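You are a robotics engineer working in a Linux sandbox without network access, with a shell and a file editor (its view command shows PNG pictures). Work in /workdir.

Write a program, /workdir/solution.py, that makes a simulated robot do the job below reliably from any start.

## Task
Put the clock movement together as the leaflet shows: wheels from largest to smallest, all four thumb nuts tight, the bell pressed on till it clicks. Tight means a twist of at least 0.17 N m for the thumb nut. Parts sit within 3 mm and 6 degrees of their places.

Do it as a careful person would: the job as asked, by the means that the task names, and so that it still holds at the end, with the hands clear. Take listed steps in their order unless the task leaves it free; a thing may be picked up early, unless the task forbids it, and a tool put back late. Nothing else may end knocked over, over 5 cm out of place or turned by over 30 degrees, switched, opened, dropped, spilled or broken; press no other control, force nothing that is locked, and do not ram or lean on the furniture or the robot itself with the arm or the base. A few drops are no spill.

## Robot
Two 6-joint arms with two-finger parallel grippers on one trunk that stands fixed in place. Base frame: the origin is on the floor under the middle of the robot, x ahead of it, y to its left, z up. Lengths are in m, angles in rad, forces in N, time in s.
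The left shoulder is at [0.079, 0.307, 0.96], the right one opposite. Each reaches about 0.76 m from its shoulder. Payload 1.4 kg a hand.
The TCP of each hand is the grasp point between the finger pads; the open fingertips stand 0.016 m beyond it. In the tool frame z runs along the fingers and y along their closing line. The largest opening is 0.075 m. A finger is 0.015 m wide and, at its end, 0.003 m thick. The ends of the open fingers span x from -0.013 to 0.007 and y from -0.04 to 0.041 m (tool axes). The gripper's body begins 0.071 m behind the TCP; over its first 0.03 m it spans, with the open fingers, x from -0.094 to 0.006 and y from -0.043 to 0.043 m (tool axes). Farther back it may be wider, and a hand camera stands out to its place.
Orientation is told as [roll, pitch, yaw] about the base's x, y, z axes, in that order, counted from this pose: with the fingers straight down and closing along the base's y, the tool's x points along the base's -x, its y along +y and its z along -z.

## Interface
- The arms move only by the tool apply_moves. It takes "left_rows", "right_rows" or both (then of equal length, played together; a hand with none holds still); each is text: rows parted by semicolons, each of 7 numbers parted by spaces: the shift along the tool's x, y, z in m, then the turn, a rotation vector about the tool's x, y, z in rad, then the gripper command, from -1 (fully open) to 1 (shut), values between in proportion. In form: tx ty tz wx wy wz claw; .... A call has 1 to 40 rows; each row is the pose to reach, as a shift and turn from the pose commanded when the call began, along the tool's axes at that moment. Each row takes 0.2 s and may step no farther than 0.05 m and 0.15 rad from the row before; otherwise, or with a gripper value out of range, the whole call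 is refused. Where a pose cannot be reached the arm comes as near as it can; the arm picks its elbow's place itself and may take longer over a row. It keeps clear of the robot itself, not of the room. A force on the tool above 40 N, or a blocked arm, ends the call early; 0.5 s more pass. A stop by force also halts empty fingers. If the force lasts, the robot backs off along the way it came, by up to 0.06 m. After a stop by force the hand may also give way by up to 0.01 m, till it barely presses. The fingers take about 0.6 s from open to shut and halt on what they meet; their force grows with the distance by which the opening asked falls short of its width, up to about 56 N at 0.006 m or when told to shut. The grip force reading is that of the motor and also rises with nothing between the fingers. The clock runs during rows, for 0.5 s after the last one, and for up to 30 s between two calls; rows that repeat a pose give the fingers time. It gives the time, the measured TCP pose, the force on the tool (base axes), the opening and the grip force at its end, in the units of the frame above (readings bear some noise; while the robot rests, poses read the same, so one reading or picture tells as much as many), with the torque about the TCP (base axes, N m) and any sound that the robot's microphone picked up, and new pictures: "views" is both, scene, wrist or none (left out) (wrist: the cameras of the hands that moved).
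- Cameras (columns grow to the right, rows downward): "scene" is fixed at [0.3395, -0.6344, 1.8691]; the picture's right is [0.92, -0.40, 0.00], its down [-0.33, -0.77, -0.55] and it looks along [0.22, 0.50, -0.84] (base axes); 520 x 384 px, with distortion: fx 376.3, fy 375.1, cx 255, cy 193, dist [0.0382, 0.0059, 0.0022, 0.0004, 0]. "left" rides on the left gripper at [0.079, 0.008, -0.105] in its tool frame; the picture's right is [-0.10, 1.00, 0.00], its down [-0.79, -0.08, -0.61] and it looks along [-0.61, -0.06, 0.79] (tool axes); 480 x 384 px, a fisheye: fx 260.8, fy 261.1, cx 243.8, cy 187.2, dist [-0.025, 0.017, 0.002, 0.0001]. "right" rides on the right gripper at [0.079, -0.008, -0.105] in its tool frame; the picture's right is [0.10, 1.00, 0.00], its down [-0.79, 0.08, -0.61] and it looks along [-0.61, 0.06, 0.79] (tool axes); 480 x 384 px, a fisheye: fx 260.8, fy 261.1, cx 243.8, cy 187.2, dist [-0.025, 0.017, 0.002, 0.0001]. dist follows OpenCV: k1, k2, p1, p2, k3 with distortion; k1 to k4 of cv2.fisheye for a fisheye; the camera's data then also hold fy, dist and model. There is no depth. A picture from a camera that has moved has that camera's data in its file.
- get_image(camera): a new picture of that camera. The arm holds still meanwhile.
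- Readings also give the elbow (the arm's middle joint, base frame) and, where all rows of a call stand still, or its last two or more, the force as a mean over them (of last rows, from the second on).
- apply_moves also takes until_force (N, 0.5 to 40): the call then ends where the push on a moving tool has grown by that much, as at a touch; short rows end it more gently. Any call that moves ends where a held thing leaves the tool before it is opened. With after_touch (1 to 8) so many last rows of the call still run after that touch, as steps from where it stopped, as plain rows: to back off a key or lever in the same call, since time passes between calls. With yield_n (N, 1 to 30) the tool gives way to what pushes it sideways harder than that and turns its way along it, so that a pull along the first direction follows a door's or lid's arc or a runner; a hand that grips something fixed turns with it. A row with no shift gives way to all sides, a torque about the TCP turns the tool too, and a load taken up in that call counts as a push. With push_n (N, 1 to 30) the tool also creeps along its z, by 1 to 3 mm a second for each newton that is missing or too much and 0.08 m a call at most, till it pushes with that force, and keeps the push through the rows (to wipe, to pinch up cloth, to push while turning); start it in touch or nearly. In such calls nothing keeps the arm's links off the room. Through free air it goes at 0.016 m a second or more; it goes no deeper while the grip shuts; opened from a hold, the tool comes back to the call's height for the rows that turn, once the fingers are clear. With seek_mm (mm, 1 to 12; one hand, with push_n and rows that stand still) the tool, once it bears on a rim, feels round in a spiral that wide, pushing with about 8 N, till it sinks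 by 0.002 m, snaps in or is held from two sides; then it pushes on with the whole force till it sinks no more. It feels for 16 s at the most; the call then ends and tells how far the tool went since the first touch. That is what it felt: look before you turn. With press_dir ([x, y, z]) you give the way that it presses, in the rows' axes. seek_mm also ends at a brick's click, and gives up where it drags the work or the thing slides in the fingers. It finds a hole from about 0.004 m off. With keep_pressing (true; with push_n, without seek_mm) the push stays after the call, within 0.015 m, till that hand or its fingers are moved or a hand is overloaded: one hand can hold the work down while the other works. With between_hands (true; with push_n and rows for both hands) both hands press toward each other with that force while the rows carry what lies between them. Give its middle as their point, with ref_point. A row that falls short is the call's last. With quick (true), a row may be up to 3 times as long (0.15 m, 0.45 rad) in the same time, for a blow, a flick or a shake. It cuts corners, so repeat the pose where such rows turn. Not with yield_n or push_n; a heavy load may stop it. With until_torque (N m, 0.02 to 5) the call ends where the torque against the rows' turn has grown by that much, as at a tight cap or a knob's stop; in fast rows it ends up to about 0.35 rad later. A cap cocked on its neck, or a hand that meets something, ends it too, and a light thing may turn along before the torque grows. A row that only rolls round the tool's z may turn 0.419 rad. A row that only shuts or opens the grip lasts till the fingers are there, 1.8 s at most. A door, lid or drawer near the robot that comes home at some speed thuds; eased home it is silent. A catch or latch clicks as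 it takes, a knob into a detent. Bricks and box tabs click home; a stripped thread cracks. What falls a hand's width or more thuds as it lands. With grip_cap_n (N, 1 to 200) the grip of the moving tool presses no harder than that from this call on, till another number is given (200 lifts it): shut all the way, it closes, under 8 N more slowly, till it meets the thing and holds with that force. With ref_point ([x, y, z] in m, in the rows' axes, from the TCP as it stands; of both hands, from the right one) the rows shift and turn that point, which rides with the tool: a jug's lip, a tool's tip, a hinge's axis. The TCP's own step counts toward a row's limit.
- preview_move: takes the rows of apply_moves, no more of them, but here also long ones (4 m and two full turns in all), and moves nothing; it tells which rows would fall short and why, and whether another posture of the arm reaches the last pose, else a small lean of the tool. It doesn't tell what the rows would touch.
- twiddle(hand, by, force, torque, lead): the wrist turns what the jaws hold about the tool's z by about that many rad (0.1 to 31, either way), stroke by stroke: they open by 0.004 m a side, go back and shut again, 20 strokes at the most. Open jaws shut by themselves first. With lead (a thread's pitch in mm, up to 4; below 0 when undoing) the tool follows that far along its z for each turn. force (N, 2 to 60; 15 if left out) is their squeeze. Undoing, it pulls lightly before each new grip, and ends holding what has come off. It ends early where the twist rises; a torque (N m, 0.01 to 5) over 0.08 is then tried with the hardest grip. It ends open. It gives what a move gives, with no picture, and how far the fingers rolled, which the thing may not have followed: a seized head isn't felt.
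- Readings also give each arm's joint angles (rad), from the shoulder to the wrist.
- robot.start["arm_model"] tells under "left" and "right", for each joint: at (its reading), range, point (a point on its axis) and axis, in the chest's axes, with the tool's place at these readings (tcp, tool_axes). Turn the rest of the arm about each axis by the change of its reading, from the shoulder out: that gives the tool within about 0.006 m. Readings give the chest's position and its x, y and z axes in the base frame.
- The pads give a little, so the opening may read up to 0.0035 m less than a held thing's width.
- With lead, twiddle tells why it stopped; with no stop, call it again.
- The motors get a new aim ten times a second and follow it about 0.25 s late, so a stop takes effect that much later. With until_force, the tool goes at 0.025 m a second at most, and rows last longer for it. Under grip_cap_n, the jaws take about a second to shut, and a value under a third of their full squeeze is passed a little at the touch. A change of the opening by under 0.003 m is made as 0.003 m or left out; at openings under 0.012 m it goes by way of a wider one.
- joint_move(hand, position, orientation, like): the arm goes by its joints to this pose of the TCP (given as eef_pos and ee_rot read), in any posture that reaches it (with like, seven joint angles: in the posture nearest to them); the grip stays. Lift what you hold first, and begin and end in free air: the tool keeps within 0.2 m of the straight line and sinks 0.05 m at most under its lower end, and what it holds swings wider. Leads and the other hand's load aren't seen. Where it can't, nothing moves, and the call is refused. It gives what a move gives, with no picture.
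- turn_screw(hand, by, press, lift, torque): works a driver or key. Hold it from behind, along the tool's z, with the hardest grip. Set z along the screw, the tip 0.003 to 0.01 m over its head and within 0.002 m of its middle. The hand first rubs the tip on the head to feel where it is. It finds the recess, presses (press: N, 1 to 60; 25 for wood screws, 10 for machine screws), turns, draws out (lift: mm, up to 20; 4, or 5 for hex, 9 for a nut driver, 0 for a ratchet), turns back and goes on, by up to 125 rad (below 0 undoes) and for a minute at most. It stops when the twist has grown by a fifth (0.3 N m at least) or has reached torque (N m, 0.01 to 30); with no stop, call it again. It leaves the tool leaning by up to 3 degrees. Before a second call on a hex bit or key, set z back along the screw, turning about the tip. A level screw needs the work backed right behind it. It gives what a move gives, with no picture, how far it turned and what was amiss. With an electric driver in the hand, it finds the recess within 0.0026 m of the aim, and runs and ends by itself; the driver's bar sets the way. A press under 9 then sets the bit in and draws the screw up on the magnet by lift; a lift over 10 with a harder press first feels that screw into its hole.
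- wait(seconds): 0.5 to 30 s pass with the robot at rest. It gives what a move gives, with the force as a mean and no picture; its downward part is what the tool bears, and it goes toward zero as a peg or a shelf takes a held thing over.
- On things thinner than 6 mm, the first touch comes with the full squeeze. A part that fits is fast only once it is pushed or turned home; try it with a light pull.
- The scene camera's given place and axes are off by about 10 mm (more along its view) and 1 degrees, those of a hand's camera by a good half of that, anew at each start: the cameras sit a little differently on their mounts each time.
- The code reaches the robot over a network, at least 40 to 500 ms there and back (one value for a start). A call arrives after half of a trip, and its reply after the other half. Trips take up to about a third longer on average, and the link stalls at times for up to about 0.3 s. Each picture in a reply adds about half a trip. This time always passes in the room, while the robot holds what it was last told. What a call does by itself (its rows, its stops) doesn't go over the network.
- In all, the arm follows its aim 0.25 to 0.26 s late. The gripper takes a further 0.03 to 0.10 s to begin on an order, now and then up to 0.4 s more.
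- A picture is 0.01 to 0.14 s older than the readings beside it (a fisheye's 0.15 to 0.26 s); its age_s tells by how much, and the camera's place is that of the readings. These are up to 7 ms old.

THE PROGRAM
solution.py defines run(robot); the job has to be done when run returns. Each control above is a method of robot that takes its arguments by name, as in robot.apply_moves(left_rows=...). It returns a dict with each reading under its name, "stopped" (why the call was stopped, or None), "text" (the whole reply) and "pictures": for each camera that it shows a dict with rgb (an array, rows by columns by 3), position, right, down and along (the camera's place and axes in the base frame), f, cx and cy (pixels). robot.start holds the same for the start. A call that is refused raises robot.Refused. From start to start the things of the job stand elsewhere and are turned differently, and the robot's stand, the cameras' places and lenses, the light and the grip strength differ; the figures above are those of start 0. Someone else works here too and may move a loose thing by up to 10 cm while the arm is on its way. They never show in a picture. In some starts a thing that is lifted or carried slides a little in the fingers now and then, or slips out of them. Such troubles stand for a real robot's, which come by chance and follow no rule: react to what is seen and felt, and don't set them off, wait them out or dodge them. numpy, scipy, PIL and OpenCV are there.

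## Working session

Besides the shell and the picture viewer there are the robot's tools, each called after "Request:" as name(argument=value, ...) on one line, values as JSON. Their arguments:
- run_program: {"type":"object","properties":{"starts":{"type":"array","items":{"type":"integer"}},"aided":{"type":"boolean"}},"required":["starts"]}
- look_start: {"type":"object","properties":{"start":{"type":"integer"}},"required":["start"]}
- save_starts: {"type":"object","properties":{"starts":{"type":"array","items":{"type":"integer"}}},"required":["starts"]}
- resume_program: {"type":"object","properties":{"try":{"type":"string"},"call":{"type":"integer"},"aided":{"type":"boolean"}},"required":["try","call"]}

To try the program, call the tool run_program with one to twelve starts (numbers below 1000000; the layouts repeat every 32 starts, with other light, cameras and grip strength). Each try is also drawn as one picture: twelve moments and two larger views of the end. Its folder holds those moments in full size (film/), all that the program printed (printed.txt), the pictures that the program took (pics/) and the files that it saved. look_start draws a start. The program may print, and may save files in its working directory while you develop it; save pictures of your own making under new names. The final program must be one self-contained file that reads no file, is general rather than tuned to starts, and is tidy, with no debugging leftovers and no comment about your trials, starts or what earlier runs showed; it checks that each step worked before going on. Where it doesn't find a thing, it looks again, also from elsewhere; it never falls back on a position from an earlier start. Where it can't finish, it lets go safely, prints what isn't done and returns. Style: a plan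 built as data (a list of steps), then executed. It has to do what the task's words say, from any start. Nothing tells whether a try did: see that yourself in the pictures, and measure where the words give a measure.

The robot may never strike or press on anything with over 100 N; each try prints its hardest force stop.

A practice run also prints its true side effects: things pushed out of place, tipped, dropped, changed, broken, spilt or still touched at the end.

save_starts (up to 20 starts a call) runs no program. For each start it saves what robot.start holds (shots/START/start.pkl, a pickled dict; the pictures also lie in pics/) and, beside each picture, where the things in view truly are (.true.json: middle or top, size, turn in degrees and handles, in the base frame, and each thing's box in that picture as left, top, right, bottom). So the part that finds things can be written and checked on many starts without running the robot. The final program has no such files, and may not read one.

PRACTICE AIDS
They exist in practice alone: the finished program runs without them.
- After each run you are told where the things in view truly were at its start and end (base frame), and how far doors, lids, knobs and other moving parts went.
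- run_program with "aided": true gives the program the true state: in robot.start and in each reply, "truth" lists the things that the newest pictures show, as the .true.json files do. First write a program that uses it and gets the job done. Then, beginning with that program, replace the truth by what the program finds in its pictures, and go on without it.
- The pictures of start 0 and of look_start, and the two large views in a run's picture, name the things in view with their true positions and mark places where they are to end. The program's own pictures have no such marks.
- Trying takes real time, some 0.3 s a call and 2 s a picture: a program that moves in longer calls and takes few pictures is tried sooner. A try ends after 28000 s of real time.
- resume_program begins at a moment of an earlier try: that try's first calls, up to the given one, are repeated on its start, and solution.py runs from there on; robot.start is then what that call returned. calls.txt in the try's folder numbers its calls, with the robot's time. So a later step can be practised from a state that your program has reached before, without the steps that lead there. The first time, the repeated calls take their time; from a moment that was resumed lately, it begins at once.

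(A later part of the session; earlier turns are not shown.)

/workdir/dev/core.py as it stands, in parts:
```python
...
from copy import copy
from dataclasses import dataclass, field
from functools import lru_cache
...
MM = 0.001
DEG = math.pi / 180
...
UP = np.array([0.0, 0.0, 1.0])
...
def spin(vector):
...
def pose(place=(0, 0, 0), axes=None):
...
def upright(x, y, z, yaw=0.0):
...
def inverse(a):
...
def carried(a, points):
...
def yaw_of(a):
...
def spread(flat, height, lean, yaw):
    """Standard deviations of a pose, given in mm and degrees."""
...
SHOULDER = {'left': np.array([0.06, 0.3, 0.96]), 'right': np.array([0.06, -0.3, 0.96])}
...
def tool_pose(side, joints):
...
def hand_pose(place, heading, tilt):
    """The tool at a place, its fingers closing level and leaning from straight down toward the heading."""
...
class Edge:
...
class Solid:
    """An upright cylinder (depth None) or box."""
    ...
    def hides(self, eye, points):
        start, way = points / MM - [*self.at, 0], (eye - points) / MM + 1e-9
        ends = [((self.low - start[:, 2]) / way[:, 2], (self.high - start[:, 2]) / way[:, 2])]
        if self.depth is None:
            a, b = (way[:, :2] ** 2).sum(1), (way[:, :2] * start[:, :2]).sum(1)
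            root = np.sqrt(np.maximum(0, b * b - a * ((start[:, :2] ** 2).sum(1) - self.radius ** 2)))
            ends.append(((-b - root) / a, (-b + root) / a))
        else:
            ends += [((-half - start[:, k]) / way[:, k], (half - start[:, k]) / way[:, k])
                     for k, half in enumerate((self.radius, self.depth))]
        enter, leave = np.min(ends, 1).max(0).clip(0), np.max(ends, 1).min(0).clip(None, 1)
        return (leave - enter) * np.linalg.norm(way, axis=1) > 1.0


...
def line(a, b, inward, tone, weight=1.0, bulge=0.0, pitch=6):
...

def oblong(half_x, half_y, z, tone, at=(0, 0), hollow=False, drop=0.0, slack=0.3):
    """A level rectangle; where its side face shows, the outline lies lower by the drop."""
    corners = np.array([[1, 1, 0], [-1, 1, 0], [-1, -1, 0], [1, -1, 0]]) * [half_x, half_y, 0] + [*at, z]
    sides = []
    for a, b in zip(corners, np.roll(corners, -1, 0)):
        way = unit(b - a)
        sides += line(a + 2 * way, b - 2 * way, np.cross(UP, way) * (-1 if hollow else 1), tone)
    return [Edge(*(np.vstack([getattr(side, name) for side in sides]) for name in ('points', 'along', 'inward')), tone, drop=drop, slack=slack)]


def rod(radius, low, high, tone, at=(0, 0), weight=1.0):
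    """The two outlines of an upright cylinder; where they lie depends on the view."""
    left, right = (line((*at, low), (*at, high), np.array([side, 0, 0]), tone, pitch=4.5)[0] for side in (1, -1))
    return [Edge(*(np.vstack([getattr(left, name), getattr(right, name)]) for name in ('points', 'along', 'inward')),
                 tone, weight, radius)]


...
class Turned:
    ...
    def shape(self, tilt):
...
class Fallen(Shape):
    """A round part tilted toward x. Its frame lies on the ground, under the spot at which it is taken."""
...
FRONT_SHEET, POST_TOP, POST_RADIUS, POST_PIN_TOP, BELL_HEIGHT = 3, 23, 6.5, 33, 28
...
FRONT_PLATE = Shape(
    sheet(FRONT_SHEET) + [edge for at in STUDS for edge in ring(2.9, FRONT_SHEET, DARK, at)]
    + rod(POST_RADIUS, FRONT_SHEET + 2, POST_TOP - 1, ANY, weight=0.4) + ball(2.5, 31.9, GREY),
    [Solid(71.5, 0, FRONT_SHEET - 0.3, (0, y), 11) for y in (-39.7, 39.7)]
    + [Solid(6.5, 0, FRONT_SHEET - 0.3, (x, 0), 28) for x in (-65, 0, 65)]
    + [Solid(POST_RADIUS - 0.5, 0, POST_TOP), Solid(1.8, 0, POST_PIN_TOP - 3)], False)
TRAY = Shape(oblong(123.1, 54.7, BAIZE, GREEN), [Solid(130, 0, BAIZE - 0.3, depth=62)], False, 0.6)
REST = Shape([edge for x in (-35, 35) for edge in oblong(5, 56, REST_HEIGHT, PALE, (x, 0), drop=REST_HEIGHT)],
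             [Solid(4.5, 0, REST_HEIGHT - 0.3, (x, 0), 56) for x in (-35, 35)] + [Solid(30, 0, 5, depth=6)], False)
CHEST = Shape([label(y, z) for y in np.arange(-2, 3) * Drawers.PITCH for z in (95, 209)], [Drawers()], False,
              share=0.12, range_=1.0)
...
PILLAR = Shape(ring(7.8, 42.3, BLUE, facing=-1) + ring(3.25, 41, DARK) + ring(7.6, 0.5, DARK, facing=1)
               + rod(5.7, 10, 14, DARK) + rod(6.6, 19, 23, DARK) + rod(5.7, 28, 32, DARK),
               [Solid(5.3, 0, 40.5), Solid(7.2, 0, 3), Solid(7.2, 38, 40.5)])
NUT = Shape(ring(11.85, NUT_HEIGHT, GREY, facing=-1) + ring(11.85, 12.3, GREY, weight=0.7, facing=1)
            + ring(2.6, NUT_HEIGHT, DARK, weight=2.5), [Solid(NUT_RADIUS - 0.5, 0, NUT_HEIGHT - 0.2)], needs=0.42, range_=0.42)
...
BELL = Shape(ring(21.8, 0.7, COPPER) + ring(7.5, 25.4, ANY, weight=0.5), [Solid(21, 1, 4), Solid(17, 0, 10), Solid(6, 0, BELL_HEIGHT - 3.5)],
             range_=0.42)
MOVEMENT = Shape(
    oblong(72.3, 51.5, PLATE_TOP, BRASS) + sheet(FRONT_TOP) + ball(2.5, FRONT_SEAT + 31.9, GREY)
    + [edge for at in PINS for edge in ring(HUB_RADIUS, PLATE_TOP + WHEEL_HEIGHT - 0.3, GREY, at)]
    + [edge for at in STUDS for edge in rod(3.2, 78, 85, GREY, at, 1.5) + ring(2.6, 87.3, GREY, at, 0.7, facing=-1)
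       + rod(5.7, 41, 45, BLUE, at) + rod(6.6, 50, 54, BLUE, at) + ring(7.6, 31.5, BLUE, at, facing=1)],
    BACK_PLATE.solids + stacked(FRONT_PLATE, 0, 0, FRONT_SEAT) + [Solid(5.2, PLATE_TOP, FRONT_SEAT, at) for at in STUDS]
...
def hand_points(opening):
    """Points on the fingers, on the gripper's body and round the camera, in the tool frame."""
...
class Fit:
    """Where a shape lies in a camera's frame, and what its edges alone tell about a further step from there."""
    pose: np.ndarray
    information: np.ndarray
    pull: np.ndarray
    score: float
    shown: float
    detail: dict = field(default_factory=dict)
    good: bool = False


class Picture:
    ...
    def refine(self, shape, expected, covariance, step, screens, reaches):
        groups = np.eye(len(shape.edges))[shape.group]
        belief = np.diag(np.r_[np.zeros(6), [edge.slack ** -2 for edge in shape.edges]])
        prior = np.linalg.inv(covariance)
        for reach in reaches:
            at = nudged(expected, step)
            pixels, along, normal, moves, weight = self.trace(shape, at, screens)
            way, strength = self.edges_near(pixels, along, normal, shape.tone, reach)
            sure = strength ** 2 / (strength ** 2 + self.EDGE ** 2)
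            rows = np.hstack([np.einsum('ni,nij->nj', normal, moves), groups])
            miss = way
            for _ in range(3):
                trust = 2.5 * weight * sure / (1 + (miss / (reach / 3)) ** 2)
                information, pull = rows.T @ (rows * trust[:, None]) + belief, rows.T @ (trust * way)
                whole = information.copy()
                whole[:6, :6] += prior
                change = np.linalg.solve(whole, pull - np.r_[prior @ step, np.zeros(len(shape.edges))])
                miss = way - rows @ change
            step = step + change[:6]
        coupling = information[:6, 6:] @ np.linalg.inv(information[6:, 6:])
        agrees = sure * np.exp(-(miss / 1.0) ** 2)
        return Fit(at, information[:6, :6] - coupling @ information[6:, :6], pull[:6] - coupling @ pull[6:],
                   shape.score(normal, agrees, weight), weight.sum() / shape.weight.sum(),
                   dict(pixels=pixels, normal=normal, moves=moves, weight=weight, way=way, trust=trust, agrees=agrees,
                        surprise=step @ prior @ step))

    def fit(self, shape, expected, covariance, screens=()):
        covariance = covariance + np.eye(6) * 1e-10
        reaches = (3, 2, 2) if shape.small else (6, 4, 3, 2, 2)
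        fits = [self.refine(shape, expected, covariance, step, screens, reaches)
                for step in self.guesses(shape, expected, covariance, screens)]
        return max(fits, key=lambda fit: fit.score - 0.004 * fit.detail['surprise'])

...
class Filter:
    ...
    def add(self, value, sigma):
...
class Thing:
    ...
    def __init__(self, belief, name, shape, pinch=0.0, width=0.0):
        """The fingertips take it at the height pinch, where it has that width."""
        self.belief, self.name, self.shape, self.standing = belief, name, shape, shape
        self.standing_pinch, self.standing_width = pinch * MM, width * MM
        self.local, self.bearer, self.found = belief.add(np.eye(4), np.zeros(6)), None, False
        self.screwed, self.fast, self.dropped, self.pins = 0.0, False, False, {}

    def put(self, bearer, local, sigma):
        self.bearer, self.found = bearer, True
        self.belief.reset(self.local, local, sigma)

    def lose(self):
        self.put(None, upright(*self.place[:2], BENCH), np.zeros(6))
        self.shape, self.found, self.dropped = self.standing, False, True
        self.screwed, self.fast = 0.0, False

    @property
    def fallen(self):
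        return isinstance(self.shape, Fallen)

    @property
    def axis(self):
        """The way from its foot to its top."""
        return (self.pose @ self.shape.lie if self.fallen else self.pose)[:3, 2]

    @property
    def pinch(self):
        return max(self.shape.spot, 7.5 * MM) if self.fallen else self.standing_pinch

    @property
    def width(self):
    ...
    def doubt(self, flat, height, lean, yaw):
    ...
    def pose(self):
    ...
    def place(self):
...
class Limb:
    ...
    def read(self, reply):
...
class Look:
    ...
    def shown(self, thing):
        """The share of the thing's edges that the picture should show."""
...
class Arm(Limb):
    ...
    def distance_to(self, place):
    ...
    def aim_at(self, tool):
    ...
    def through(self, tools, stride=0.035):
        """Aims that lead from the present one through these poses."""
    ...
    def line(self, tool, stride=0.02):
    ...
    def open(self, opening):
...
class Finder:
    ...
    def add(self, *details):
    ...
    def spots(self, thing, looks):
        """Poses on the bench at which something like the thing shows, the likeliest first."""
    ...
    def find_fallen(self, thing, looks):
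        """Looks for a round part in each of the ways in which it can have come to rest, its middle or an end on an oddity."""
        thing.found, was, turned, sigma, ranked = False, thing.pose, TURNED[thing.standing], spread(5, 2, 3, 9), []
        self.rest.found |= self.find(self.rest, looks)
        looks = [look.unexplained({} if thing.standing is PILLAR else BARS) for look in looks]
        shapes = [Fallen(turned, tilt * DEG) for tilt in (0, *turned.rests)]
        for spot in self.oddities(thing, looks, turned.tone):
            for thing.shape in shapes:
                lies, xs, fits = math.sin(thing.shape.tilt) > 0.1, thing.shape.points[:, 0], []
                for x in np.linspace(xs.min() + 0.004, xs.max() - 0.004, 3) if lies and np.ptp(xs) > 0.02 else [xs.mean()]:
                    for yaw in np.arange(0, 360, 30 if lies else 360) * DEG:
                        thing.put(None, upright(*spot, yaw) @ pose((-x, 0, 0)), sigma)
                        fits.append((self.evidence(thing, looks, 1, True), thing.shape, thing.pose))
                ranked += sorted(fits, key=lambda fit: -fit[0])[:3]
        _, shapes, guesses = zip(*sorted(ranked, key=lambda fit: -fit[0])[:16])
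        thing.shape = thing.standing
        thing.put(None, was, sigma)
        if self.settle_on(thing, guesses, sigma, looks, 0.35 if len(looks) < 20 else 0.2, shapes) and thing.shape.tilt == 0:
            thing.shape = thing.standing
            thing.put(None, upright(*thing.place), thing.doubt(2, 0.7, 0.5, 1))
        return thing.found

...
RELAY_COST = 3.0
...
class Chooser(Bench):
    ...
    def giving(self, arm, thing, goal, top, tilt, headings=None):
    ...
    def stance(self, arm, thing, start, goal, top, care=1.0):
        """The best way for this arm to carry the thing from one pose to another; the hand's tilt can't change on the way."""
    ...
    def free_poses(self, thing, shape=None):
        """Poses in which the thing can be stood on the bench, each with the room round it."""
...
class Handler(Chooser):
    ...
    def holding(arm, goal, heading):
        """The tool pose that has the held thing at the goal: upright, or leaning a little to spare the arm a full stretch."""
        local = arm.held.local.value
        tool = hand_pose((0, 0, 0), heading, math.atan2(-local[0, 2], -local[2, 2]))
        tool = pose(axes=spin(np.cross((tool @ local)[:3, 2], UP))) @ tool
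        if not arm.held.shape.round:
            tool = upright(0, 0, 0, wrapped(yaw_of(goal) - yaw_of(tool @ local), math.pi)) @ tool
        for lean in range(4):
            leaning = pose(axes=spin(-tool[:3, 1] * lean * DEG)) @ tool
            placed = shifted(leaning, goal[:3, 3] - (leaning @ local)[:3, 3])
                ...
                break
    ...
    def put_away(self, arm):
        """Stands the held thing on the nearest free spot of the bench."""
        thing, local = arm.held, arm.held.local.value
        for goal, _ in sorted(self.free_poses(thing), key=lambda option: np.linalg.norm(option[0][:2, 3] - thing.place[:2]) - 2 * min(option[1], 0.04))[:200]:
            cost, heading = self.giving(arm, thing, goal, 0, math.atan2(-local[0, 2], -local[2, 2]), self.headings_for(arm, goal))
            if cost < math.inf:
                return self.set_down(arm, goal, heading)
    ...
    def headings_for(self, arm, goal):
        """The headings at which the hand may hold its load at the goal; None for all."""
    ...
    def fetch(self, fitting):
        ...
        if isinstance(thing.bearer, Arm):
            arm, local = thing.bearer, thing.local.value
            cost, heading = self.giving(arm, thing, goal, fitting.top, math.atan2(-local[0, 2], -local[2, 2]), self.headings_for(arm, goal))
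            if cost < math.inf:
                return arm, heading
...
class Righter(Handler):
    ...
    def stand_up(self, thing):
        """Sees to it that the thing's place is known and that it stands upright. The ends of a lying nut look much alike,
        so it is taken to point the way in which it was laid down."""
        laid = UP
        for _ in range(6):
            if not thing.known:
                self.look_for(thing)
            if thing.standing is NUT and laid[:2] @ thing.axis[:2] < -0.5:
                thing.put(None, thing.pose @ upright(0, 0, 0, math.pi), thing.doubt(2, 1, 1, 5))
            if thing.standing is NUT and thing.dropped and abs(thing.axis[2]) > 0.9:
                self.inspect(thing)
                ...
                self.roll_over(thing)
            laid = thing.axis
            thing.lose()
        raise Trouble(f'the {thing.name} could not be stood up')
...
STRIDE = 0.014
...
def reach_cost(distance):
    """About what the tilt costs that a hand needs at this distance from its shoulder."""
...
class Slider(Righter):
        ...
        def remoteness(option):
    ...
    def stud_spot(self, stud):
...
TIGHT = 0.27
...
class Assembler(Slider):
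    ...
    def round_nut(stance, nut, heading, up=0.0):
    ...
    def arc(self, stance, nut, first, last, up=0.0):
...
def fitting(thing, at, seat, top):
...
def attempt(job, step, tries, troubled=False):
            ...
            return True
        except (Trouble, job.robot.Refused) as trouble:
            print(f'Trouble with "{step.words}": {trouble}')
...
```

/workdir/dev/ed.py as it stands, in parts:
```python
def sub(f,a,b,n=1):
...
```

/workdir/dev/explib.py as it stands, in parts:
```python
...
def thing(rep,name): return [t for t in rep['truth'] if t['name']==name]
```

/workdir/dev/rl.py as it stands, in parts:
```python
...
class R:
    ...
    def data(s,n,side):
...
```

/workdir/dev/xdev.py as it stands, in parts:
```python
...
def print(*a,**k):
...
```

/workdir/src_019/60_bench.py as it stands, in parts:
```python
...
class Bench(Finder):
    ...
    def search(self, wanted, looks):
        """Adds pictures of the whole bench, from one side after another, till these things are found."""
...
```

```bash
cd /workdir/dev; python - <<'EOF'
from ed import *
sub('40_belief.py',"self.screwed, self.fast, self.dropped, self.pins = 0.0, False, False, {}","self.screwed, self.fast, self.dropped, self.laid, self.pins = 0.0, False, False, None, {}")
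sub('55_find.py',"""        shapes = [Fallen(turned, tilt * DEG) for tilt in (0, *turned.rests)]
""","""        shapes = [Fallen(turned, tilt * DEG) for tilt in (0, *turned.rests)]
        yaws = np.arange(0, 360, 30) * DEG if thing.laid is None else thing.laid + np.array([-20, 0, 20]) * DEG
        thing.laid = None
""")
sub('55_find.py',"for yaw in np.arange(0, 360, 30 if lies else 360) * DEG:","for yaw in yaws if lies else [0]:")
sub('72_right.py',"""        \"\"\"Sees to it that the thing's place is known and that it stands upright. The ends of a lying nut look much alike,
        so it is taken to point the way in which it was laid down.\"\"\"
        laid = UP
""","""        \"\"\"Sees to it that the thing's place is known and that it stands upright. Pictures tell poorly which way a lying nut
        points, so the way in which it was laid down is kept for the next search.\"\"\"
""")
sub('72_right.py',"""            if thing.standing is NUT and laid[:2] @ thing.axis[:2] < -0.5:
                thing.put(None, thing.pose @ upright(0, 0, 0, math.pi), thing.doubt(2, 1, 1, 5))
""","")
sub('72_right.py',"""            laid = thing.axis
""","""            thing.laid = yaw_of(thing.pose) if thing.standing is NUT and abs(thing.axis[2]) < 0.5 else None
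""")
EOF
cat ../src/75_slide.py; ./build.sh; awk 'length>130{print FILENAME":"FNR": "length}' ../src/*.py | wc -l;  awk 'length>120' ../src/*.py | wc -l; python - <<'EOF'
import re,collections
s=open('/workdir/dev/core.py').read()
c=collections.Counter(re.findall(r'[A-Za-z_][A-Za-z_0-9]*',s))
import ast
names=set()
for n in ast.walk(ast.parse(s)):
    if isinstance(n,(ast.FunctionDef,ast.ClassDef)): names.add(n.name)
    if isinstance(n,ast.Name) and isinstance(n.ctx,ast.Store): names.add(n.id)
    if isinstance(n,ast.Attribute) and isinstance(n.ctx,ast.Store): names.add(n.attr)
    if isinstance(n,ast.alias): names.add(n.asname or n.name)
print([n for n in names if c[n]<2])
EOF
```

```text
# ---------------------------------------------------------------- sliding the back plate within reach

STRIDE = 0.014
STUD_PINCH, STUD_OPENING = 0.046, 0.022
GYRATION = 0.055
ELBOW_ROOM = 0.052
BASE = oblong(84, 62, 0, ANY)[0].points[::2] * MM


def laid_out(states, points):
    """Where these points of the back plate lie for each state (x, y, yaw), as complex numbers."""
    return (states[:, 0] + 1j * states[:, 1])[:, None] + np.exp(1j * states[:, 2:]) * (np.asarray(points)[:, :2] @ [1, 1j])


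def trailed(states, spot, pull):
    """The states after a pull at a spot, about which the plate is free to swing."""
    lever = spot - (states[:, 0] + 1j * states[:, 1])
    turn = (lever.conj() * pull).imag / (GYRATION ** 2 + abs(lever) ** 2)
    middle = spot + pull - lever * np.exp(1j * turn)
    return np.c_[middle.real, middle.imag, states[:, 2] + turn]


def reach_cost(distance):
    """About what the tilt costs that a hand needs at this distance from its shoulder."""
    return tilt_cost(np.interp(distance, (0.49, 0.545, 0.585, 0.62, 0.65, 0.9), (8, 20, 30, 40, 50, 150)) * DEG)


class Slider(Righter):
    def plate_state(self):
        return np.array([[*self.plate.place[:2], yaw_of(self.plate.pose)]])

    def toil(self, arm, spots, further=0.0):
        """About what it costs this arm to work at these spots (complex numbers), for their distance or for the chest's nearness."""
        return reach_cost(np.maximum(abs(spots - complex(*SHOULDER[arm.side][:2])) + further, 0.72 - 2 * (self.chest.place[0] - spots.real)))

    def strain(self, states, fittings):
        """How hard the work would be with the back plate in each of these states."""
        seats, total = laid_out(states, [fitting.seat[:3, 3] for fitting in fittings]), 0
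        for fitting, seat in zip(fittings, seats.T):
            turned, ways = fitting.thing.shape is NUT, []
            for arm in self.arms:
                there = self.toil(arm, seat, 0.02 * turned)
                ways.append(there * (1 + turned) + (reach_cost(arm.distance_to(fitting.thing.place)) - there).clip(0, 1.5 * RELAY_COST))
            total = total + np.minimum(*ways)
            if fitting.thing.shape in (NUT, BELL):
                gap = abs(laid_out(states, BASE) - complex(*fitting.thing.place[:2])).min(1)
                total = total + np.interp(gap, (0.01, 0.036, ELBOW_ROOM, ELBOW_ROOM + 0.01), (14, 4, 3, 0))
        return total

    def plan_slide(self, fittings, price, but=()):
        """A beam search over short pulls at the studs, behind which the plate trails. The price is that of starting at each stud.
        Gives the cost and the pulls, each as the stud, the spot to which it goes and the plate's state there."""
        corner = np.array([self.chest.place[0] - 0.5, -0.7, 0])
        grid = np.dstack([*np.meshgrid(np.arange(200), np.arange(460), indexing='ij'), np.zeros((200, 460))]) * 0.003 + corner
        room, studs = self.free_room(grid, [self.plate, *but], 0.01), np.array(STUDS) * MM

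        def gaps(states):
            cells = (laid_out(states, BASE) - complex(*corner[:2])) / 0.003
            return room[:, cells.real.round().astype(int).clip(0, 199), cells.imag.round().astype(int).clip(0, 459)].min(2)

        states = self.plate_state()
        best, margin = (self.strain(states, fittings)[0], ()), np.minimum([[0.002], [-0.012]], gaps(states) - 0.002)
        costs, paths = np.zeros(1), [()]
        for _ in range(40):
            parent, stud, veer = (part.ravel() for part in np.meshgrid(range(len(states)), range(4), np.linspace(-1.2, 1.2, 7)))
            spot = laid_out(states, studs)[parent, stud]
            lever = spot - laid_out(states, [(0, 0)])[parent, 0]
            pull = STRIDE * lever / abs(lever) * np.exp(1j * veer)
            last = np.array([path[-1][0] if path else -1 for path in paths])[parent]
            states = trailed(states[parent], spot, pull)
            gap, toil = gaps(states), np.minimum(*(self.toil(arm, spot + pull) for arm in self.arms))
            costs = (costs[parent] + 0.12 + 0.3 * (toil - 5).clip(0) + 150 * (0.009 - gap).clip(0).sum(0)
                     + np.where(last < 0, np.array(price)[stud], (1.5 + 0.35 * toil) * (last != stud)))
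            totals = np.where((toil < 11) & (gap >= margin).all(0), costs + self.strain(states, fittings), math.inf)
            order = np.argsort(totals)[:np.isfinite(totals).sum()]
            cells = np.c_[states / [0.008, 0.008, 0.12], stud][order].round()
            keep = order[np.sort(np.unique(cells, axis=0, return_index=True)[1])][:600]
            if not len(keep):
                break
            paths = [paths[parent[k]] + ((stud[k], spot[k] + pull[k], states[k]),) for k in keep]
            states, costs = states[keep], costs[keep]
            best = min(best, (totals[keep[0]], paths[0]), key=lambda option: option[0])
        return best

    def first_leg(self, fittings, price):
        """The first pulls of the best slide, as long as they are at one stud: that stud and the spots to which it goes."""
        _, pulls = self.plan_slide(fittings, price)
        leg = list(takewhile(lambda pull: pull[0] == pulls[0][0], pulls))
        return (leg[0][0], [np.array([spot.real, spot.imag, BENCH + STUD_PINCH]) for _, spot, _ in leg]) if leg else (None, [])

    def stud_prices(self, useless=()):
        return np.array([math.inf if stud in useless else 0.3 * self.stud_stance(stud).cost for stud in range(len(STUDS))])

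    def make_way(self, fittings):
        """Moves the nuts and the bell aside, where they bar the back plate's way or would lie too close to it in the end."""
        small, prices = self.nuts + [self.bell], self.stud_prices() + 6
        for thing in small:
            self.stand_up(thing)
        cleared, as_it_is = self.plan_slide(fittings, prices, small), self.plan_slide(fittings, prices)
        _, pulls = cleared if cleared[0] + 6 < as_it_is[0] else as_it_is
        way = np.array([*self.plate_state(), *(state for _, _, state in pulls)])
        for thing in small:
            gaps = abs(laid_out(way, BASE) - complex(*thing.place[:2])).min(1)
            if gaps[-1] < ELBOW_ROOM or gaps.min() < thing.shape.solids[0].radius * MM + 0.004:
                self.move_aside(thing, way[:, :2])

    def move_aside(self, thing, way):
        """Stands the thing on a handy spot off this way of the back plate's middle, if there is one."""
        def remoteness(option):
            place = option[0][:3, 3]
            return (max(0.42, min(arm.distance_to(place) for arm in self.arms)) + 0.3 * np.linalg.norm(place - thing.place)
                    - 2 * min(option[1], 0.04))

        free = [option for option in self.free_poses(thing) if np.linalg.norm(way - option[0][:2, 3], axis=1).min() > 0.14]
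        for goal, _ in sorted(free, key=remoteness)[:40:4]:
            stance = cheapest(self.stance(arm, thing, thing.pose, goal, 0, 0.25) for arm in self.arms)
            if stance.arm:
                self.pick(thing, stance)
                self.set_down(stance.arm, goal, stance.give)
                return

    def stud_spot(self, stud):
        return np.array([*np.array(STUDS[stud]) * MM, STUD_PINCH])

    def can_pull(self, arm, tool):
        return arm.room(tool) > 0.05 and self.clearance(arm, tool, STUD_OPENING, [self.plate]) > 0.002

    def stud_stance(self, stud, spots=()):
        """How to pinch a stud low down, so that the plate doesn't tip, and so that it can be pulled to the most of these spots."""
        spot, found = carried(self.plate.pose, self.stud_spot(stud)), []
        for arm in self.arms:
            for tilt in TILTS[3:]:
                for heading in arm.heading_to(spot) + TURNS[5:-5]:
                    tool = pinching(spot, heading, tilt)
                    if min(arm.room(tool), arm.room(shifted(tool, UP * 0.045))) > 0.07:
                        gap = self.clearance(arm, tool, STUD_OPENING) / MM
                        if gap > 3:
                            reached = sum(1 for _ in takewhile(lambda to: self.can_pull(arm, pinching(to, heading, tilt)), spots))
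                            cost = (tilt_cost(tilt) + max(0, 7 - gap) + 1.5 * abs(heading - arm.heading_to(spot))
                                    + 30 * (1 / (1 + reached) - 1 / (1 + len(spots))))
                            found.append(Stance(cost, arm, tilt, heading))
        return cheapest(found)

    def pull(self, stance, stud, spots):
        """Pulls the pinched stud from spot to spot, the aim leading by as much as the arm trails. Tells whether it got through."""
        arm = stance.arm
        for spot in spots:
            start = arm.pinch
            for part in 0.5, 1:
                tool = pinching(start + (spot - start) * [part, part, 1], stance.take, stance.tilt)
                if not self.can_pull(arm, tool):
                    return False
                arm.move(arm.through([tool], 0.004) + [arm.aim_at(tool)], part == 1)
                arm.sag = arm.sag + 0.6 * (arm.aim - arm.joints - arm.sag)
            was = complex(*carried(self.plate.pose, self.stud_spot(stud))[:2])
            x, y, yaw = trailed(self.plate_state(), was, complex(*(arm.pinch - start)[:2]))[0]
            self.plate.put(None, upright(x, y, BENCH, yaw), spread(2, 0.3, 0.1, 2))
            self.watch(arm, self.plate, 6)
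        return True

    def slide_plate(self, fittings):
        """Pulls the back plate by its studs to where the hands work best, if that is worth the while."""
        self.empty_hands()
        self.make_way(fittings)
        useless = []
        for price in 6, 2, 2, 2, 3, 3, 4, 5, 6:
            prices = self.stud_prices(useless)
            stud, spots = self.first_leg(fittings, prices + price)
            if not spots:
                return
            stance, start = self.stud_stance(stud, spots[:8]), carried(self.plate.pose, self.stud_spot(stud))
            arm = stance.arm
            self.study(arm)
            arm.set_opening(STUD_OPENING)
            self.straddle(arm, self.plate, self.stud_spot(stud), stance.take, stance.tilt, (0.05, 0.025))
            arm.shut()
            if not 0.002 < arm.opening < 0.009:
                raise Trouble('the fingers missed the stud')
            for _ in range(12):
                chosen, spots = self.first_leg(fittings, np.where(np.arange(len(STUDS)) == stud, 0, prices + 2))
                if chosen != stud or not self.pull(stance, stud, spots[:3]):
                    break
            arm.sag = np.zeros(6)
            self.withdraw(arm, STUD_OPENING)
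            self.watch(arm, self.plate, 4)
            self.left.studied = self.right.studied = False
            useless = useless + [stud] if np.linalg.norm(carried(self.plate.pose, self.stud_spot(stud)) - start) < STRIDE / 2 else []


26
101
['__enter__', '__exit__']
```

```bash
cd /workdir/dev; python - <<'EOF'
from ed import *
sub('30_vision.py',"    detail: dict = field(default_factory=dict)\n","    surprise: float\n")
sub('30_vision.py',"""weight.sum() / shape.weight.sum(),
                   dict(pixels=pixels, normal=normal, moves=moves, weight=weight, way=way, trust=trust, agrees=agrees,
                        surprise=step @ prior @ step))""","""weight.sum() / shape.weight.sum(), step @ prior @ step)""")
sub('30_vision.py',"fit.detail['surprise']","fit.surprise")
sub('10_math.py',"from dataclasses import dataclass, field","from dataclasses import dataclass")
sub('80_plan.py',"except (Trouble, job.robot.Refused) as trouble:","except (Trouble, job.robot.Refused, ValueError) as trouble:")
EOF
./build.sh; cp core.py ../tmp/before_wrap.py; cd ../src; awk 'length>125{print FILENAME":"FNR":"length": "$0}' *.py
```

```text
20_shapes.py:33:131:         return (np.hypot(x, y) - self.radius if self.depth is None else np.maximum(abs(x) - self.radius, abs(y) - self.depth)) * MM
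20_shapes.py:79:130:     return [Edge(out * radius + [*at, z], np.cross(UP, out) * 2 * math.pi * radius / count, out if hollow else -out, tone, weight,
20_shapes.py:97:144:     return [Edge(*(np.vstack([getattr(side, name) for side in sides]) for name in ('points', 'along', 'inward')), tone, drop=drop, slack=slack)]
20_shapes.py:118:131:     edges = [Edge(out * radius + UP * z, np.cross(UP, out) * 1.7 * radius / count, np.tile(UP * way, (count, 1)), STEEL, slack=0.5)
20_shapes.py:137:132:             np.array([getattr(edge, name) for edge in edges])[self.group] for name in ('tone', 'weight', 'bulge', 'facing', 'drop'))
20_shapes.py:239:131:     return [Solid(part.radius, part.low + z, part.high + z, (part.at[0] + x, part.at[1] + y), part.depth) for part in shape.solids]
20_shapes.py:269:127:             + ring(2.6, NUT_HEIGHT, DARK, weight=2.5), [Solid(NUT_RADIUS - 0.5, 0, NUT_HEIGHT - 0.2)], needs=0.42, range_=0.42)
20_shapes.py:271:141: BELL = Shape(ring(21.8, 0.7, COPPER) + ring(7.5, 25.4, ANY, weight=0.5), [Solid(21, 1, 4), Solid(17, 0, 10), Solid(6, 0, BELL_HEIGHT - 3.5)],
20_shapes.py:305:127:         MOVEMENT: [bar(half, half, high, at, PLATE_TOP) for half, high in ((3, FRONT_SEAT - 8), (0, STUD_TOP)) for at in STUDS]
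20_shapes.py:306:129:         + [bar(3, 3, FRONT_SEAT, at, FRONT_SEAT - 3) for at in PINS] + [bar(0, 0, FRONT_SEAT + POST_PIN_TOP, (0, 0), FRONT_TOP)],
20_shapes.py:310:127: FINGER = np.array([[-62.5, 3, -50], [-9.1, -0.2, 12.4], [5.3, 0.15, 16], [5.4, 2.85, 16], [6.2, 7.5, -12.1], [6.3, 23.4, -50]])
20_shapes.py:324:134:     body = [(x, y, z) for z, count in ((-71, 11), (-115, 5)) for x in np.linspace(-94, 6, count) for y in np.linspace(-43, 43, count)]
30_vision.py:50:130:             self.slopes[blur] = np.stack([cv2.Sobel(soft, cv2.CV_32F, *order) for order in ((1, 0), (0, 1))], 2) * (blur + 1) / 16
30_vision.py:165:132:         return np.dstack([rise / (np.linalg.norm(rise, axis=2, keepdims=True) + self.EDGE), np.ones_like(shown)]) * shown[..., None]
30_vision.py:175:131:         a, b, c = (cv2.GaussianBlur(product.sum(2) * weight, (0, 0), 3.5) for product in (rows ** 2, rows * columns, columns ** 2))
30_vision.py:190:141:             cells, inward = (shape.points[use] @ spin(UP * yaw).T / pitch).round().astype(int) + border, shape.inward[use] @ spin(UP * yaw).T
40_belief.py:60:127:             before, change = change, gain @ (fit.pull + fit.information @ (step_between(expected, fit.pose) + slopes @ change))
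40_belief.py:137:133:         self.mount = belief.add(inverse(tool_pose(side, self.joints)) @ pose(data['position'], left @ right), spread(4, 9, 0.5, 0.5))
45_sight.py:36:128:         return self.picture.trace(thing.shape, at, self.screens(thing))[-1].sum() / thing.shape.weight.sum() * (at[2, 3] > 0.02)
45_sight.py:66:129:         """Finds how the thing sits in the fingers: anew, or where it has plainly slid along their pads or swung between them."""
45_sight.py:69:131:         for way in np.r_[np.cross(closing, UP) * 0.7 * MM, 0, 0, 0], np.r_[np.cross(UP * thing.pinch, closing), closing] * 3 * DEG:
50_arm.py:112:129:         self.read(self.robot.joint_move(hand=self.side, position=list(tool[:3, 3]), like=self.reply[self.side + '_joint angles'],
50_arm.py:122:128:             excess = max(np.linalg.norm(steps[:, :3], axis=1).max() / stride, np.linalg.norm(steps[:, 3:], axis=1).max() / 0.12)
50_arm.py:138:127:         """The pose lifted to a height; drawn toward the shoulder as far as the reach asks, and swung out as the wrist asks."""
50_arm.py:169:126:         """Turns joints by a little; a tremor frees those of the wrist, and friction holds the others that are not to turn."""
50_arm.py:181:126:         return np.array([(carried(self.pose_at(self.joints + step), PINCH) - self.pinch) / 1e-4 for step in np.eye(6) * 1e-4])
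55_find.py:125:126:         """Looks for a round part in each of the ways in which it can have come to rest, its middle or an end on an oddity."""
60_bench.py:20:137:         return np.vstack([carried(tool, hand_points(round(opening, 3))), motor + [[0.045, 0, 0], [0.032, 0.032, 0], [0.032, -0.032, 0]]])
60_bench.py:30:127:                     gaps.append(thing.shape.distance(carried(inverse(thing.pose), near)).min() - 0.006 * (thing is self.chest))
60_bench.py:133:130:             self.compare([other for other in self.things if other is not self.chest and not isinstance(other.bearer, Arm)], looks)
65_stance.py:76:129:         """How far these spots on the bench lie from the chest's knobs or the bench's front edge, and how far from the things."""
65_stance.py:102:128:                             + 2 * max(second.distance_to(place), second.distance_to(goal[:3, 3]) - 0.03) - min(option[1], 0.04))
70_handle.py:10:128:         """Updates what is known from a picture of this hand: the large things first, for they tell best how the hand stands."""
70_handle.py:59:136:         """Brings the fingertips closely round the spot, first by these aims if any are given; a little higher where they touch down."""
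70_handle.py:107:126:         """The tool pose that has the held thing at the goal: upright, or leaning a little to spare the arm a full stretch."""
70_handle.py:151:127:                 slopes = np.array([self.miss(arm, arm.joints + step, goal()) - miss for step in np.eye(6)[3:] * 1e-3]).T / 1e-3
70_handle.py:157:129:         """Nods down to a level and on, till the held thing is so deep below it or bears on something; tells whether it bears."""
70_handle.py:173:132:         """The held thing bears at this height over its seat. That tells what pictures tell least: how far from the camera it is."""
70_handle.py:257:158:         for goal, _ in sorted(self.free_poses(thing), key=lambda option: np.linalg.norm(option[0][:2, 3] - thing.place[:2]) - 2 * min(option[1], 0.04))[:200]:
70_handle.py:258:130:             cost, heading = self.giving(arm, thing, goal, 0, math.atan2(-local[0, 2], -local[2, 2]), self.headings_for(arm, goal))
70_handle.py:280:140:             cost, heading = self.giving(arm, thing, goal, fitting.top, math.atan2(-local[0, 2], -local[2, 2]), self.headings_for(arm, goal))
72_right.py:28:126:         stops = sorted(free, key=lambda option: max(0.4, arm.distance_to(option[0][:3, 3])) - 2 * min(option[1], 0.07))[:40:4]
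75_slide.py:33:132:         """About what it costs this arm to work at these spots (complex numbers), for their distance or for the chest's nearness."""
75_slide.py:34:141:         return reach_cost(np.maximum(abs(spots - complex(*SHOULDER[arm.side][:2])) + further, 0.72 - 2 * (self.chest.place[0] - spots.real)))
75_slide.py:43:136:                 ways.append(there * (1 + turned) + (reach_cost(arm.distance_to(fitting.thing.place)) - there).clip(0, 1.5 * RELAY_COST))
75_slide.py:51:130:         """A beam search over short pulls at the studs, behind which the plate trails. The price is that of starting at each stud.
75_slide.py:54:126:         grid = np.dstack([*np.meshgrid(np.arange(200), np.arange(460), indexing='ij'), np.zeros((200, 460))]) * 0.003 + corner
75_slide.py:65:128:             parent, stud, veer = (part.ravel() for part in np.meshgrid(range(len(states)), range(4), np.linspace(-1.2, 1.2, 7)))
75_slide.py:89:127:         return (leg[0][0], [np.array([spot.real, spot.imag, BENCH + STUD_PINCH]) for _, spot, _ in leg]) if leg else (None, [])
75_slide.py:129:131:         """How to pinch a stud low down, so that the plate doesn't tip, and so that it can be pulled to the most of these spots."""
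75_slide.py:138:130:                             reached = sum(1 for _ in takewhile(lambda to: self.can_pull(arm, pinching(to, heading, tilt)), spots))
75_slide.py:145:131:         """Pulls the pinched stud from spot to spot, the aim leading by as much as the arm trails. Tells whether it got through."""
75_slide.py:187:133:             useless = useless + [stud] if np.linalg.norm(carried(self.plate.pose, self.stud_spot(stud)) - start) < STRIDE / 2 else []
78_assemble.py:18:137:         """Gives the first fittings of each group the far studs, to which parts on the near ones would bar the way, and the far parts."""
78_assemble.py:30:130:         return fitting.thing.fast or fitting.thing.bearer is self.plate and np.linalg.norm(off[:2]) < 5 * MM and off[2] < 4.5 * MM
78_assemble.py:73:128:                 first, last = longest_run([self.awkwardness(arm, nut, nut.place, heading, tilt, WIDER_TO_LEAVE, 0.02) < math.inf
78_assemble.py:97:147:             back = [arm.aim] * 4 + self.arc(stance, nut, heading, stance.take, 0.002)[:-1] + [arm.aim_at(self.round_nut(stance, nut, stance.take))]
78_assemble.py:145:135:                 if min(twists[-2:]) > TIGHT - 0.04 and twists[-1] > TIGHT or np.median(twists[-9:]) < 0.04 < start - arm.heading - 0.5:
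```

```bash
cd /workdir/dev; python - <<'EOF'
from ed import *
S='20_shapes.py'
sub(S,"""        return (np.hypot(x, y) - self.radius if self.depth is None else np.maximum(abs(x) - self.radius, abs(y) - self.depth)) * MM
""","""        if self.depth is None:
            return (np.hypot(x, y) - self.radius) * MM
        return np.maximum(abs(x) - self.radius, abs(y) - self.depth) * MM
""")
sub(S,"""    return [Edge(*(np.vstack([getattr(side, name) for side in sides]) for name in ('points', 'along', 'inward')), tone, drop=drop, slack=slack)]
""","""    return [Edge(*joined(sides), tone, drop=drop, slack=slack)]
""")
sub(S,"""    left, right = (line((*at, low), (*at, high), np.array([side, 0, 0]), tone, pitch=4.5)[0] for side in (1, -1))
    return [Edge(*(np.vstack([getattr(left, name), getattr(right, name)]) for name in ('points', 'along', 'inward')),
                 tone, weight, radius)]
""","""    sides = [line((*at, low), (*at, high), np.array([side, 0, 0]), tone, pitch=4.5)[0] for side in (1, -1)]
    return [Edge(*joined(sides), tone, weight, radius)]
""")
sub(S,"""def oblong(""","""def joined(edges):
    return [np.vstack([getattr(edge, name) for edge in edges]) for name in ('points', 'along', 'inward')]


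def oblong(""")
sub(S,"""np.tile(UP * way, (count, 1)), STEEL, slack=0.5)
             for z, way""","""np.tile(UP * way, (count, 1)),
                  STEEL, slack=0.5) for z, way""")
sub(S,"""[self.group] for name in ('tone', 'weight', 'bulge', 'facing', 'drop'))""","""[self.group]
            for name in ('tone', 'weight', 'bulge', 'facing', 'drop'))""")
sub(S,"""part.depth) for part in shape.solids]""","""part.depth)
            for part in shape.solids]""")
sub(S,"""weight=0.5), [Solid(21, 1, 4), Solid(17, 0, 10), Solid(6, 0, BELL_HEIGHT - 3.5)],
             range_=0.42)""","""weight=0.5),
             [Solid(21, 1, 4), Solid(17, 0, 10), Solid(6, 0, BELL_HEIGHT - 3.5)], range_=0.42)""")
sub(S,"""(-115, 5)) for x in np.linspace(-94""","""(-115, 5))
            for x in np.linspace(-94""")
S='30_vision.py'
sub(S,"""        return np.dstack([rise / (np.linalg.norm(rise, axis=2, keepdims=True) + self.EDGE), np.ones_like(shown)]) * shown[..., None]
""","""        way = rise / (np.linalg.norm(rise, axis=2, keepdims=True) + self.EDGE)
        return np.dstack([way, np.ones_like(shown)]) * shown[..., None]
""")
sub(S,"""(0, 0), 3.5) for product in""","""(0, 0), 3.5)
                   for product in""")
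sub(S,"""            cells, inward = (shape.points[use] @ spin(UP * yaw).T / pitch).round().astype(int) + border, shape.inward[use] @ spin(UP * yaw).T
""","""            cells = (shape.points[use] @ spin(UP * yaw).T / pitch).round().astype(int) + border
            inward = shape.inward[use] @ spin(UP * yaw).T
""")
sub('40_belief.py',"""        self.mount = belief.add(inverse(tool_pose(side, self.joints)) @ pose(data['position'], left @ right), spread(4, 9, 0.5, 0.5))
""","""        camera = pose(data['position'], left @ right)
        self.mount = belief.add(inverse(tool_pose(side, self.joints)) @ camera, spread(4, 9, 0.5, 0.5))
""")
sub('45_sight.py',"""        for way in np.r_[np.cross(closing, UP) * 0.7 * MM, 0, 0, 0], np.r_[np.cross(UP * thing.pinch, closing), closing] * 3 * DEG:
""","""        sideways = np.r_[np.cross(closing, UP) * 0.7 * MM, 0, 0, 0]
        swing = np.r_[np.cross(UP * thing.pinch, closing), closing] * 3 * DEG
        for way in sideways, swing:
""")
sub('60_bench.py',"""hand_points(round(opening, 3))), motor +""","""hand_points(round(opening, 3))),
                          motor +""")
S='70_handle.py'
sub(S,"""first by these aims if any are given; a little higher where they touch down.\"\"\"""","""first by these aims if any are given;
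        a little higher where they touch down.\"\"\"""")
sub(S,"""        \"\"\"The held thing bears at this height over its seat. That tells what pictures tell least: how far from the camera it is.\"\"\"""",
"""        \"\"\"The held thing bears at this height over its seat. That tells what pictures tell least: its distance.\"\"\"""")
sub(S,"""        thing, local = arm.held, arm.held.local.value
        for goal, _ in sorted(self.free_poses(thing), key=lambda option: np.linalg.norm(option[0][:2, 3] - thing.place[:2]) - 2 * min(option[1], 0.04))[:200]:
            cost, heading = self.giving(arm, thing, goal, 0, math.atan2(-local[0, 2], -local[2, 2]), self.headings_for(arm, goal))
""","""        def remoteness(option):
            return np.linalg.norm(option[0][:2, 3] - thing.place[:2]) - 2 * min(option[1], 0.04)

        thing = arm.held
        for goal, _ in sorted(self.free_poses(thing), key=remoteness)[:200]:
            cost, heading = self.giving(arm, thing, goal, 0, arm.grip_tilt, self.headings_for(arm, goal))
""")
sub(S,"""            arm, local = thing.bearer, thing.local.value
            cost, heading = self.giving(arm, thing, goal, fitting.top, math.atan2(-local[0, 2], -local[2, 2]), self.headings_for(arm, goal))
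""","""            arm = thing.bearer
            cost, heading = self.giving(arm, thing, goal, fitting.top, arm.grip_tilt, self.headings_for(arm, goal))
""")
sub(S,"hand_pose((0, 0, 0), heading, math.atan2(-local[0, 2], -local[2, 2]))","hand_pose((0, 0, 0), heading, arm.grip_tilt)")
sub('50_arm.py',"""    @property
    def pinch(self):""","""    @property
    def grip_tilt(self):
        \"\"\"The hand's tilt at which the held thing stands upright.\"\"\"
        return math.atan2(-self.held.local.value[0, 2], -self.held.local.value[2, 2])

    @property
    def pinch(self):""")
S='75_slide.py'
sub(S,"""for their distance or for the chest's nearness.\"\"\"
        return reach_cost(np.maximum(abs(spots - complex(*SHOULDER[arm.side][:2])) + further, 0.72 - 2 * (self.chest.place[0] - spots.real)))
""","""far off or near the chest.\"\"\"
        distance = abs(spots - complex(*SHOULDER[arm.side][:2])) + further
        return reach_cost(np.maximum(distance, 0.72 - 2 * (self.chest.place[0] - spots.real)))
""")
sub(S,"""                ways.append(there * (1 + turned) + (reach_cost(arm.distance_to(fitting.thing.place)) - there).clip(0, 1.5 * RELAY_COST))
""","""                fetching = (reach_cost(arm.distance_to(fitting.thing.place)) - there).clip(0, 1.5 * RELAY_COST)
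                ways.append(there * (1 + turned) + fetching)
""")
sub(S,"so that the plate doesn't tip, and so that it can be pulled to the most of these spots.","so that the plate doesn't tip and can be pulled to the most of these spots.")
sub(S,"the aim leading by as much as the arm trails. Tells whether it got through.","the aim leading as far as the arm trails. Tells whether it got through.")
sub(S,"""            useless = useless + [stud] if np.linalg.norm(carried(self.plate.pose, self.stud_spot(stud)) - start) < STRIDE / 2 else []
""","""            gone = np.linalg.norm(carried(self.plate.pose, self.stud_spot(stud)) - start)
            useless = useless + [stud] if gone < STRIDE / 2 else []
""")
S='78_assemble.py'
sub(S,"Gives the first fittings of each group the far studs, to which parts on the near ones would bar the way, and the far parts.","Gives the first fittings of each group the far parts and the far studs, to which the near ones would bar the way.")
sub(S,"""            back = [arm.aim] * 4 + self.arc(stance, nut, heading, stance.take, 0.002)[:-1] + [arm.aim_at(self.round_nut(stance, nut, stance.take))]
""","""            back = [arm.aim] * 4 + self.arc(stance, nut, heading, stance.take, 0.002)[:-1]
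            back.append(arm.aim_at(self.round_nut(stance, nut, stance.take)))
""")
sub(S,"""                if min(twists[-2:]) > TIGHT - 0.04 and twists[-1] > TIGHT or np.median(twists[-9:]) < 0.04 < start - arm.heading - 0.5:
                    break
""","""                runs_free = np.median(twists[-9:]) < 0.04 and start - arm.heading > 0.54
                if runs_free or min(twists[-2:]) > TIGHT - 0.04 and twists[-1] > TIGHT:
                    break
""")
import glob
for p in sorted(glob.glob('/workdir/src/*.py')):
    s=open(p).read().rstrip('\n')+'\n';open(p,'w').write(s+('' if '80_' in p else '\n\n'))
EOF
./build.sh; awk 'length>130{print FILENAME":"FNR":"length}' ../src/*.py; grep -n -B1 -A3 "^# ----" core.py | grep -c . ; python - <<'EOF'
import re
s=open('/workdir/dev/core.py').read();print(len(s.split('\n')),re.findall(r'\n{4,}.*',s),re.findall(r' +\n',s))
import importlib.util,numpy as np
def load(p,n):
    sp=importlib.util.spec_from_file_location(n,p);m=importlib.util.module_from_spec(sp);import sys;sys.modules[n]=m;sp.loader.exec_module(m);return m
a,b=load('/workdir/tmp/before_wrap.py','a'),load('/workdir/dev/core.py','b')
for n in 'BACK_PLATE FRONT_PLATE TRAY REST CHEST PILLAR NUT BELL MOVEMENT'.split():
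    x,y=getattr(a,n),getattr(b,n);assert all(np.array_equal(getattr(x,f),getattr(y,f)) for f in 'points along inward tone weight bulge facing drop'.split())
print('same')
EOF
grep -n "#" core.py | grep -v "^[0-9]*:# ----"; sed -n 1,30p mock2.py
```

```text
83
2486 ['\n\n\n\n\n# ---------------------------------------------------------------- standing up a part that has fallen'] []
same
128:# How the inside of an edge differs from its outside, as weights on the logarithms of red, green and blue.
433:# Bars and pins, whose edges are easily taken for those of a fallen part.
441:# A finger's outline in the tool frame, y counted from its pad: the back edge, the end, then the outer edge.
from mock import *
def dry(k):
    W=world(k,Assembler);plan=make_plan(W);F=plan[1].details[0];out=[]
    useless=[];held=[]
    W.pick=lambda t,s:held.append(t)
    def sd(arm,goal,h): t=held.pop();out.append('[%s>%s]'%((t.place[:2]/MM).round(),(goal[:2,3]/MM).round()));t.put(None,goal,spread(1,1,1,1))
    W.set_down=sd;W.make_way(F)
    for price in 6,2,2,2,3,3,4,5,6:
        prices=W.stud_prices(useless);stud,spots=W.first_leg(F,prices+price)
        if not spots: break
        st=W.stud_stance(stud,spots[:8]);n=0
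        for _ in range(12):
            ch,spots=W.first_leg(F,np.where(np.arange(4)==stud,0,prices+2));ok=bool(ch==stud)
            for p in spots[:3]*ok:
                ok=ok and W.can_pull(st.arm,pinching(p,st.take,st.tilt))
                if ok: W.plate.put(None,final(W,[(stud,complex(*p[:2]))]),spread(1,1,1,1));n+=1
            if not ok: break
        useless=[] if n else useless+[stud];out.append('%d:%d%s%.0f'%(stud,n,st.arm.side[0],st.tilt/DEG))
    out.append('x%.0f'%(W.plate.place[0]/MM))
    W.far_ones_first(*plan[2].details);S=lambda s:'%s%.0f'%(s.arm.side[0].upper(),s.tilt/DEG) if s.arm else 'NONE'
    for f in F:
        th=f.thing;goal=W.plate.pose@f.seat;direct=lambda:cheapest(W.stance(a,th,th.pose,goal,f.top,f.care) for a in W.arms);s=direct();t=''
        if s.cost>2*RELAY_COST:
            c,there,stop=W.relay(th,goal,f.top,f.care)
            if c<s.cost: th.put(None,stop,spread(1,1,1,1));t=S(there)+'>';s=direct()
        t+=S(s)+('!' if s.cost>tilt_cost(s.tilt)+5 else '');th.put(W.plate,f.seat,spread(1,1,1,1))
        if th is W.front: W.plate.shape=MOVEMENT;W.things[:]=[x for x in W.things if x not in (W.front,*W.wheels,*W.pillars)];t='| '+t+' |'
        if th.shape is NUT:
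            try: s=W.turning_stance(th);t+='(%s/%.0f)'%(S(s),(s.take-s.give)/DEG)
            except Trouble: t+='(NONE)'
```

```bash
cd /workdir/dev; sed -i '/./,$!d' ../src/72_right.py; ./build.sh; python - <<'EOF'
import symtable,builtins,re
s=open('/workdir/dev/core.py').read();print(re.findall(r'\n{4,}.*',s))
top=symtable.symtable(s,'core','exec');G={x.get_name() for x in top.get_symbols() if x.is_assigned() or x.is_imported() or x.is_namespace()}
def walk(t):
    for x in t.get_symbols():
        if x.is_global() and x.get_name() not in G and not hasattr(builtins,x.get_name()): print('undefined',t.get_name(),x.get_name())
        if t.get_type()=='function' and x.is_local() and x.is_assigned() and not x.is_referenced() and x.get_name()!='_' and not any(x.get_name() in [y.get_name() for y in c.get_symbols() if y.is_free()] for c in t.get_children()): print('unused',t.get_name(),x.get_name())
    for c in t.get_children(): walk(c)
walk(top)
EOF
tail -5 mock2.py; tail -8 s80.py; (timeout 500 python mock2.py 3 21 & timeout 500 python s80.py 026_start176; wait) 2>&1 | cut -c1-250; ./mk.sh ../tmp/res.py
```

```text
[]
unused joined name
unused band out
unused genexpr name
unused genexpr name
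unused slope soft
unused fit reaches
unused screens camera
unused screens far
unused send start
unused free_room local
unused free_poses ys
unused free_poses yaws
unused ways_to_take bearing
            th.put(W.plate,shifted(f.seat,-UP*.006),spread(1,1,1,1))
        out.append(t)
    return ' '.join(out)
for k in map(int,sys.argv[1:]):
    t0=time.time();print(k,dry(k),'t%.0f'%(time.time()-t0),flush=True)
        o=dict(r.log[m][2]);o['pictures']={side:r.data(n,side)};arm.read(o)
        if r.log[n][0]=='get_image' and n<8: arm.fit_mount(o['pictures'][side]);continue
        looks.append(Look(arm,job.things))
        if len(looks)==2: ok=job.find_chest(looks);print(run,'chest',ok,job.chest.place/MM,'%.1f'%(yaw_of(job.chest.pose)/DEG),'offs',job.right.offsets.value/DEG)
    if stock: job.take_stock(looks);print('   after',job.chest.place/MM,'%.1f'%(yaw_of(job.chest.pose)/DEG),[t.name for t in job.things if not t.known],'offs',job.right.offsets.value/DEG,job.left.offsets.value/DEG)
    return r,job,looks
if __name__=='__main__':
  for run in sys.argv[1:]: r,job,looks=survey(run,20)
026_start176 chest True [ 687.9 -175.7  760.1] 0.4 offs [ 0.7  0.9  0.3 -0.6  0.9 -2.2]
   after [ 678.3 -181.4  759.5] -0.2 [] offs [ 0.2  0.2  0.1  1.8  0.3 -2.6] [-0.6 -0.  -0.3  1.6 -0.7  0.2]
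3 3:9l17 x443 L11 L14 L8 L14 L23 L8 L11 L8 | R38 | R23!(R11/140) R26!(L8/140) R8(R8/140) R14(L8/140) R11 t56
21 2:3l17 3:13l17 x396 L14 L11 L17 L26 L23 L8 L11 L8 | R17 | R8(R8/140) R14(L8/140) R8(L8/140) R8(L8/140) R8 t76
```

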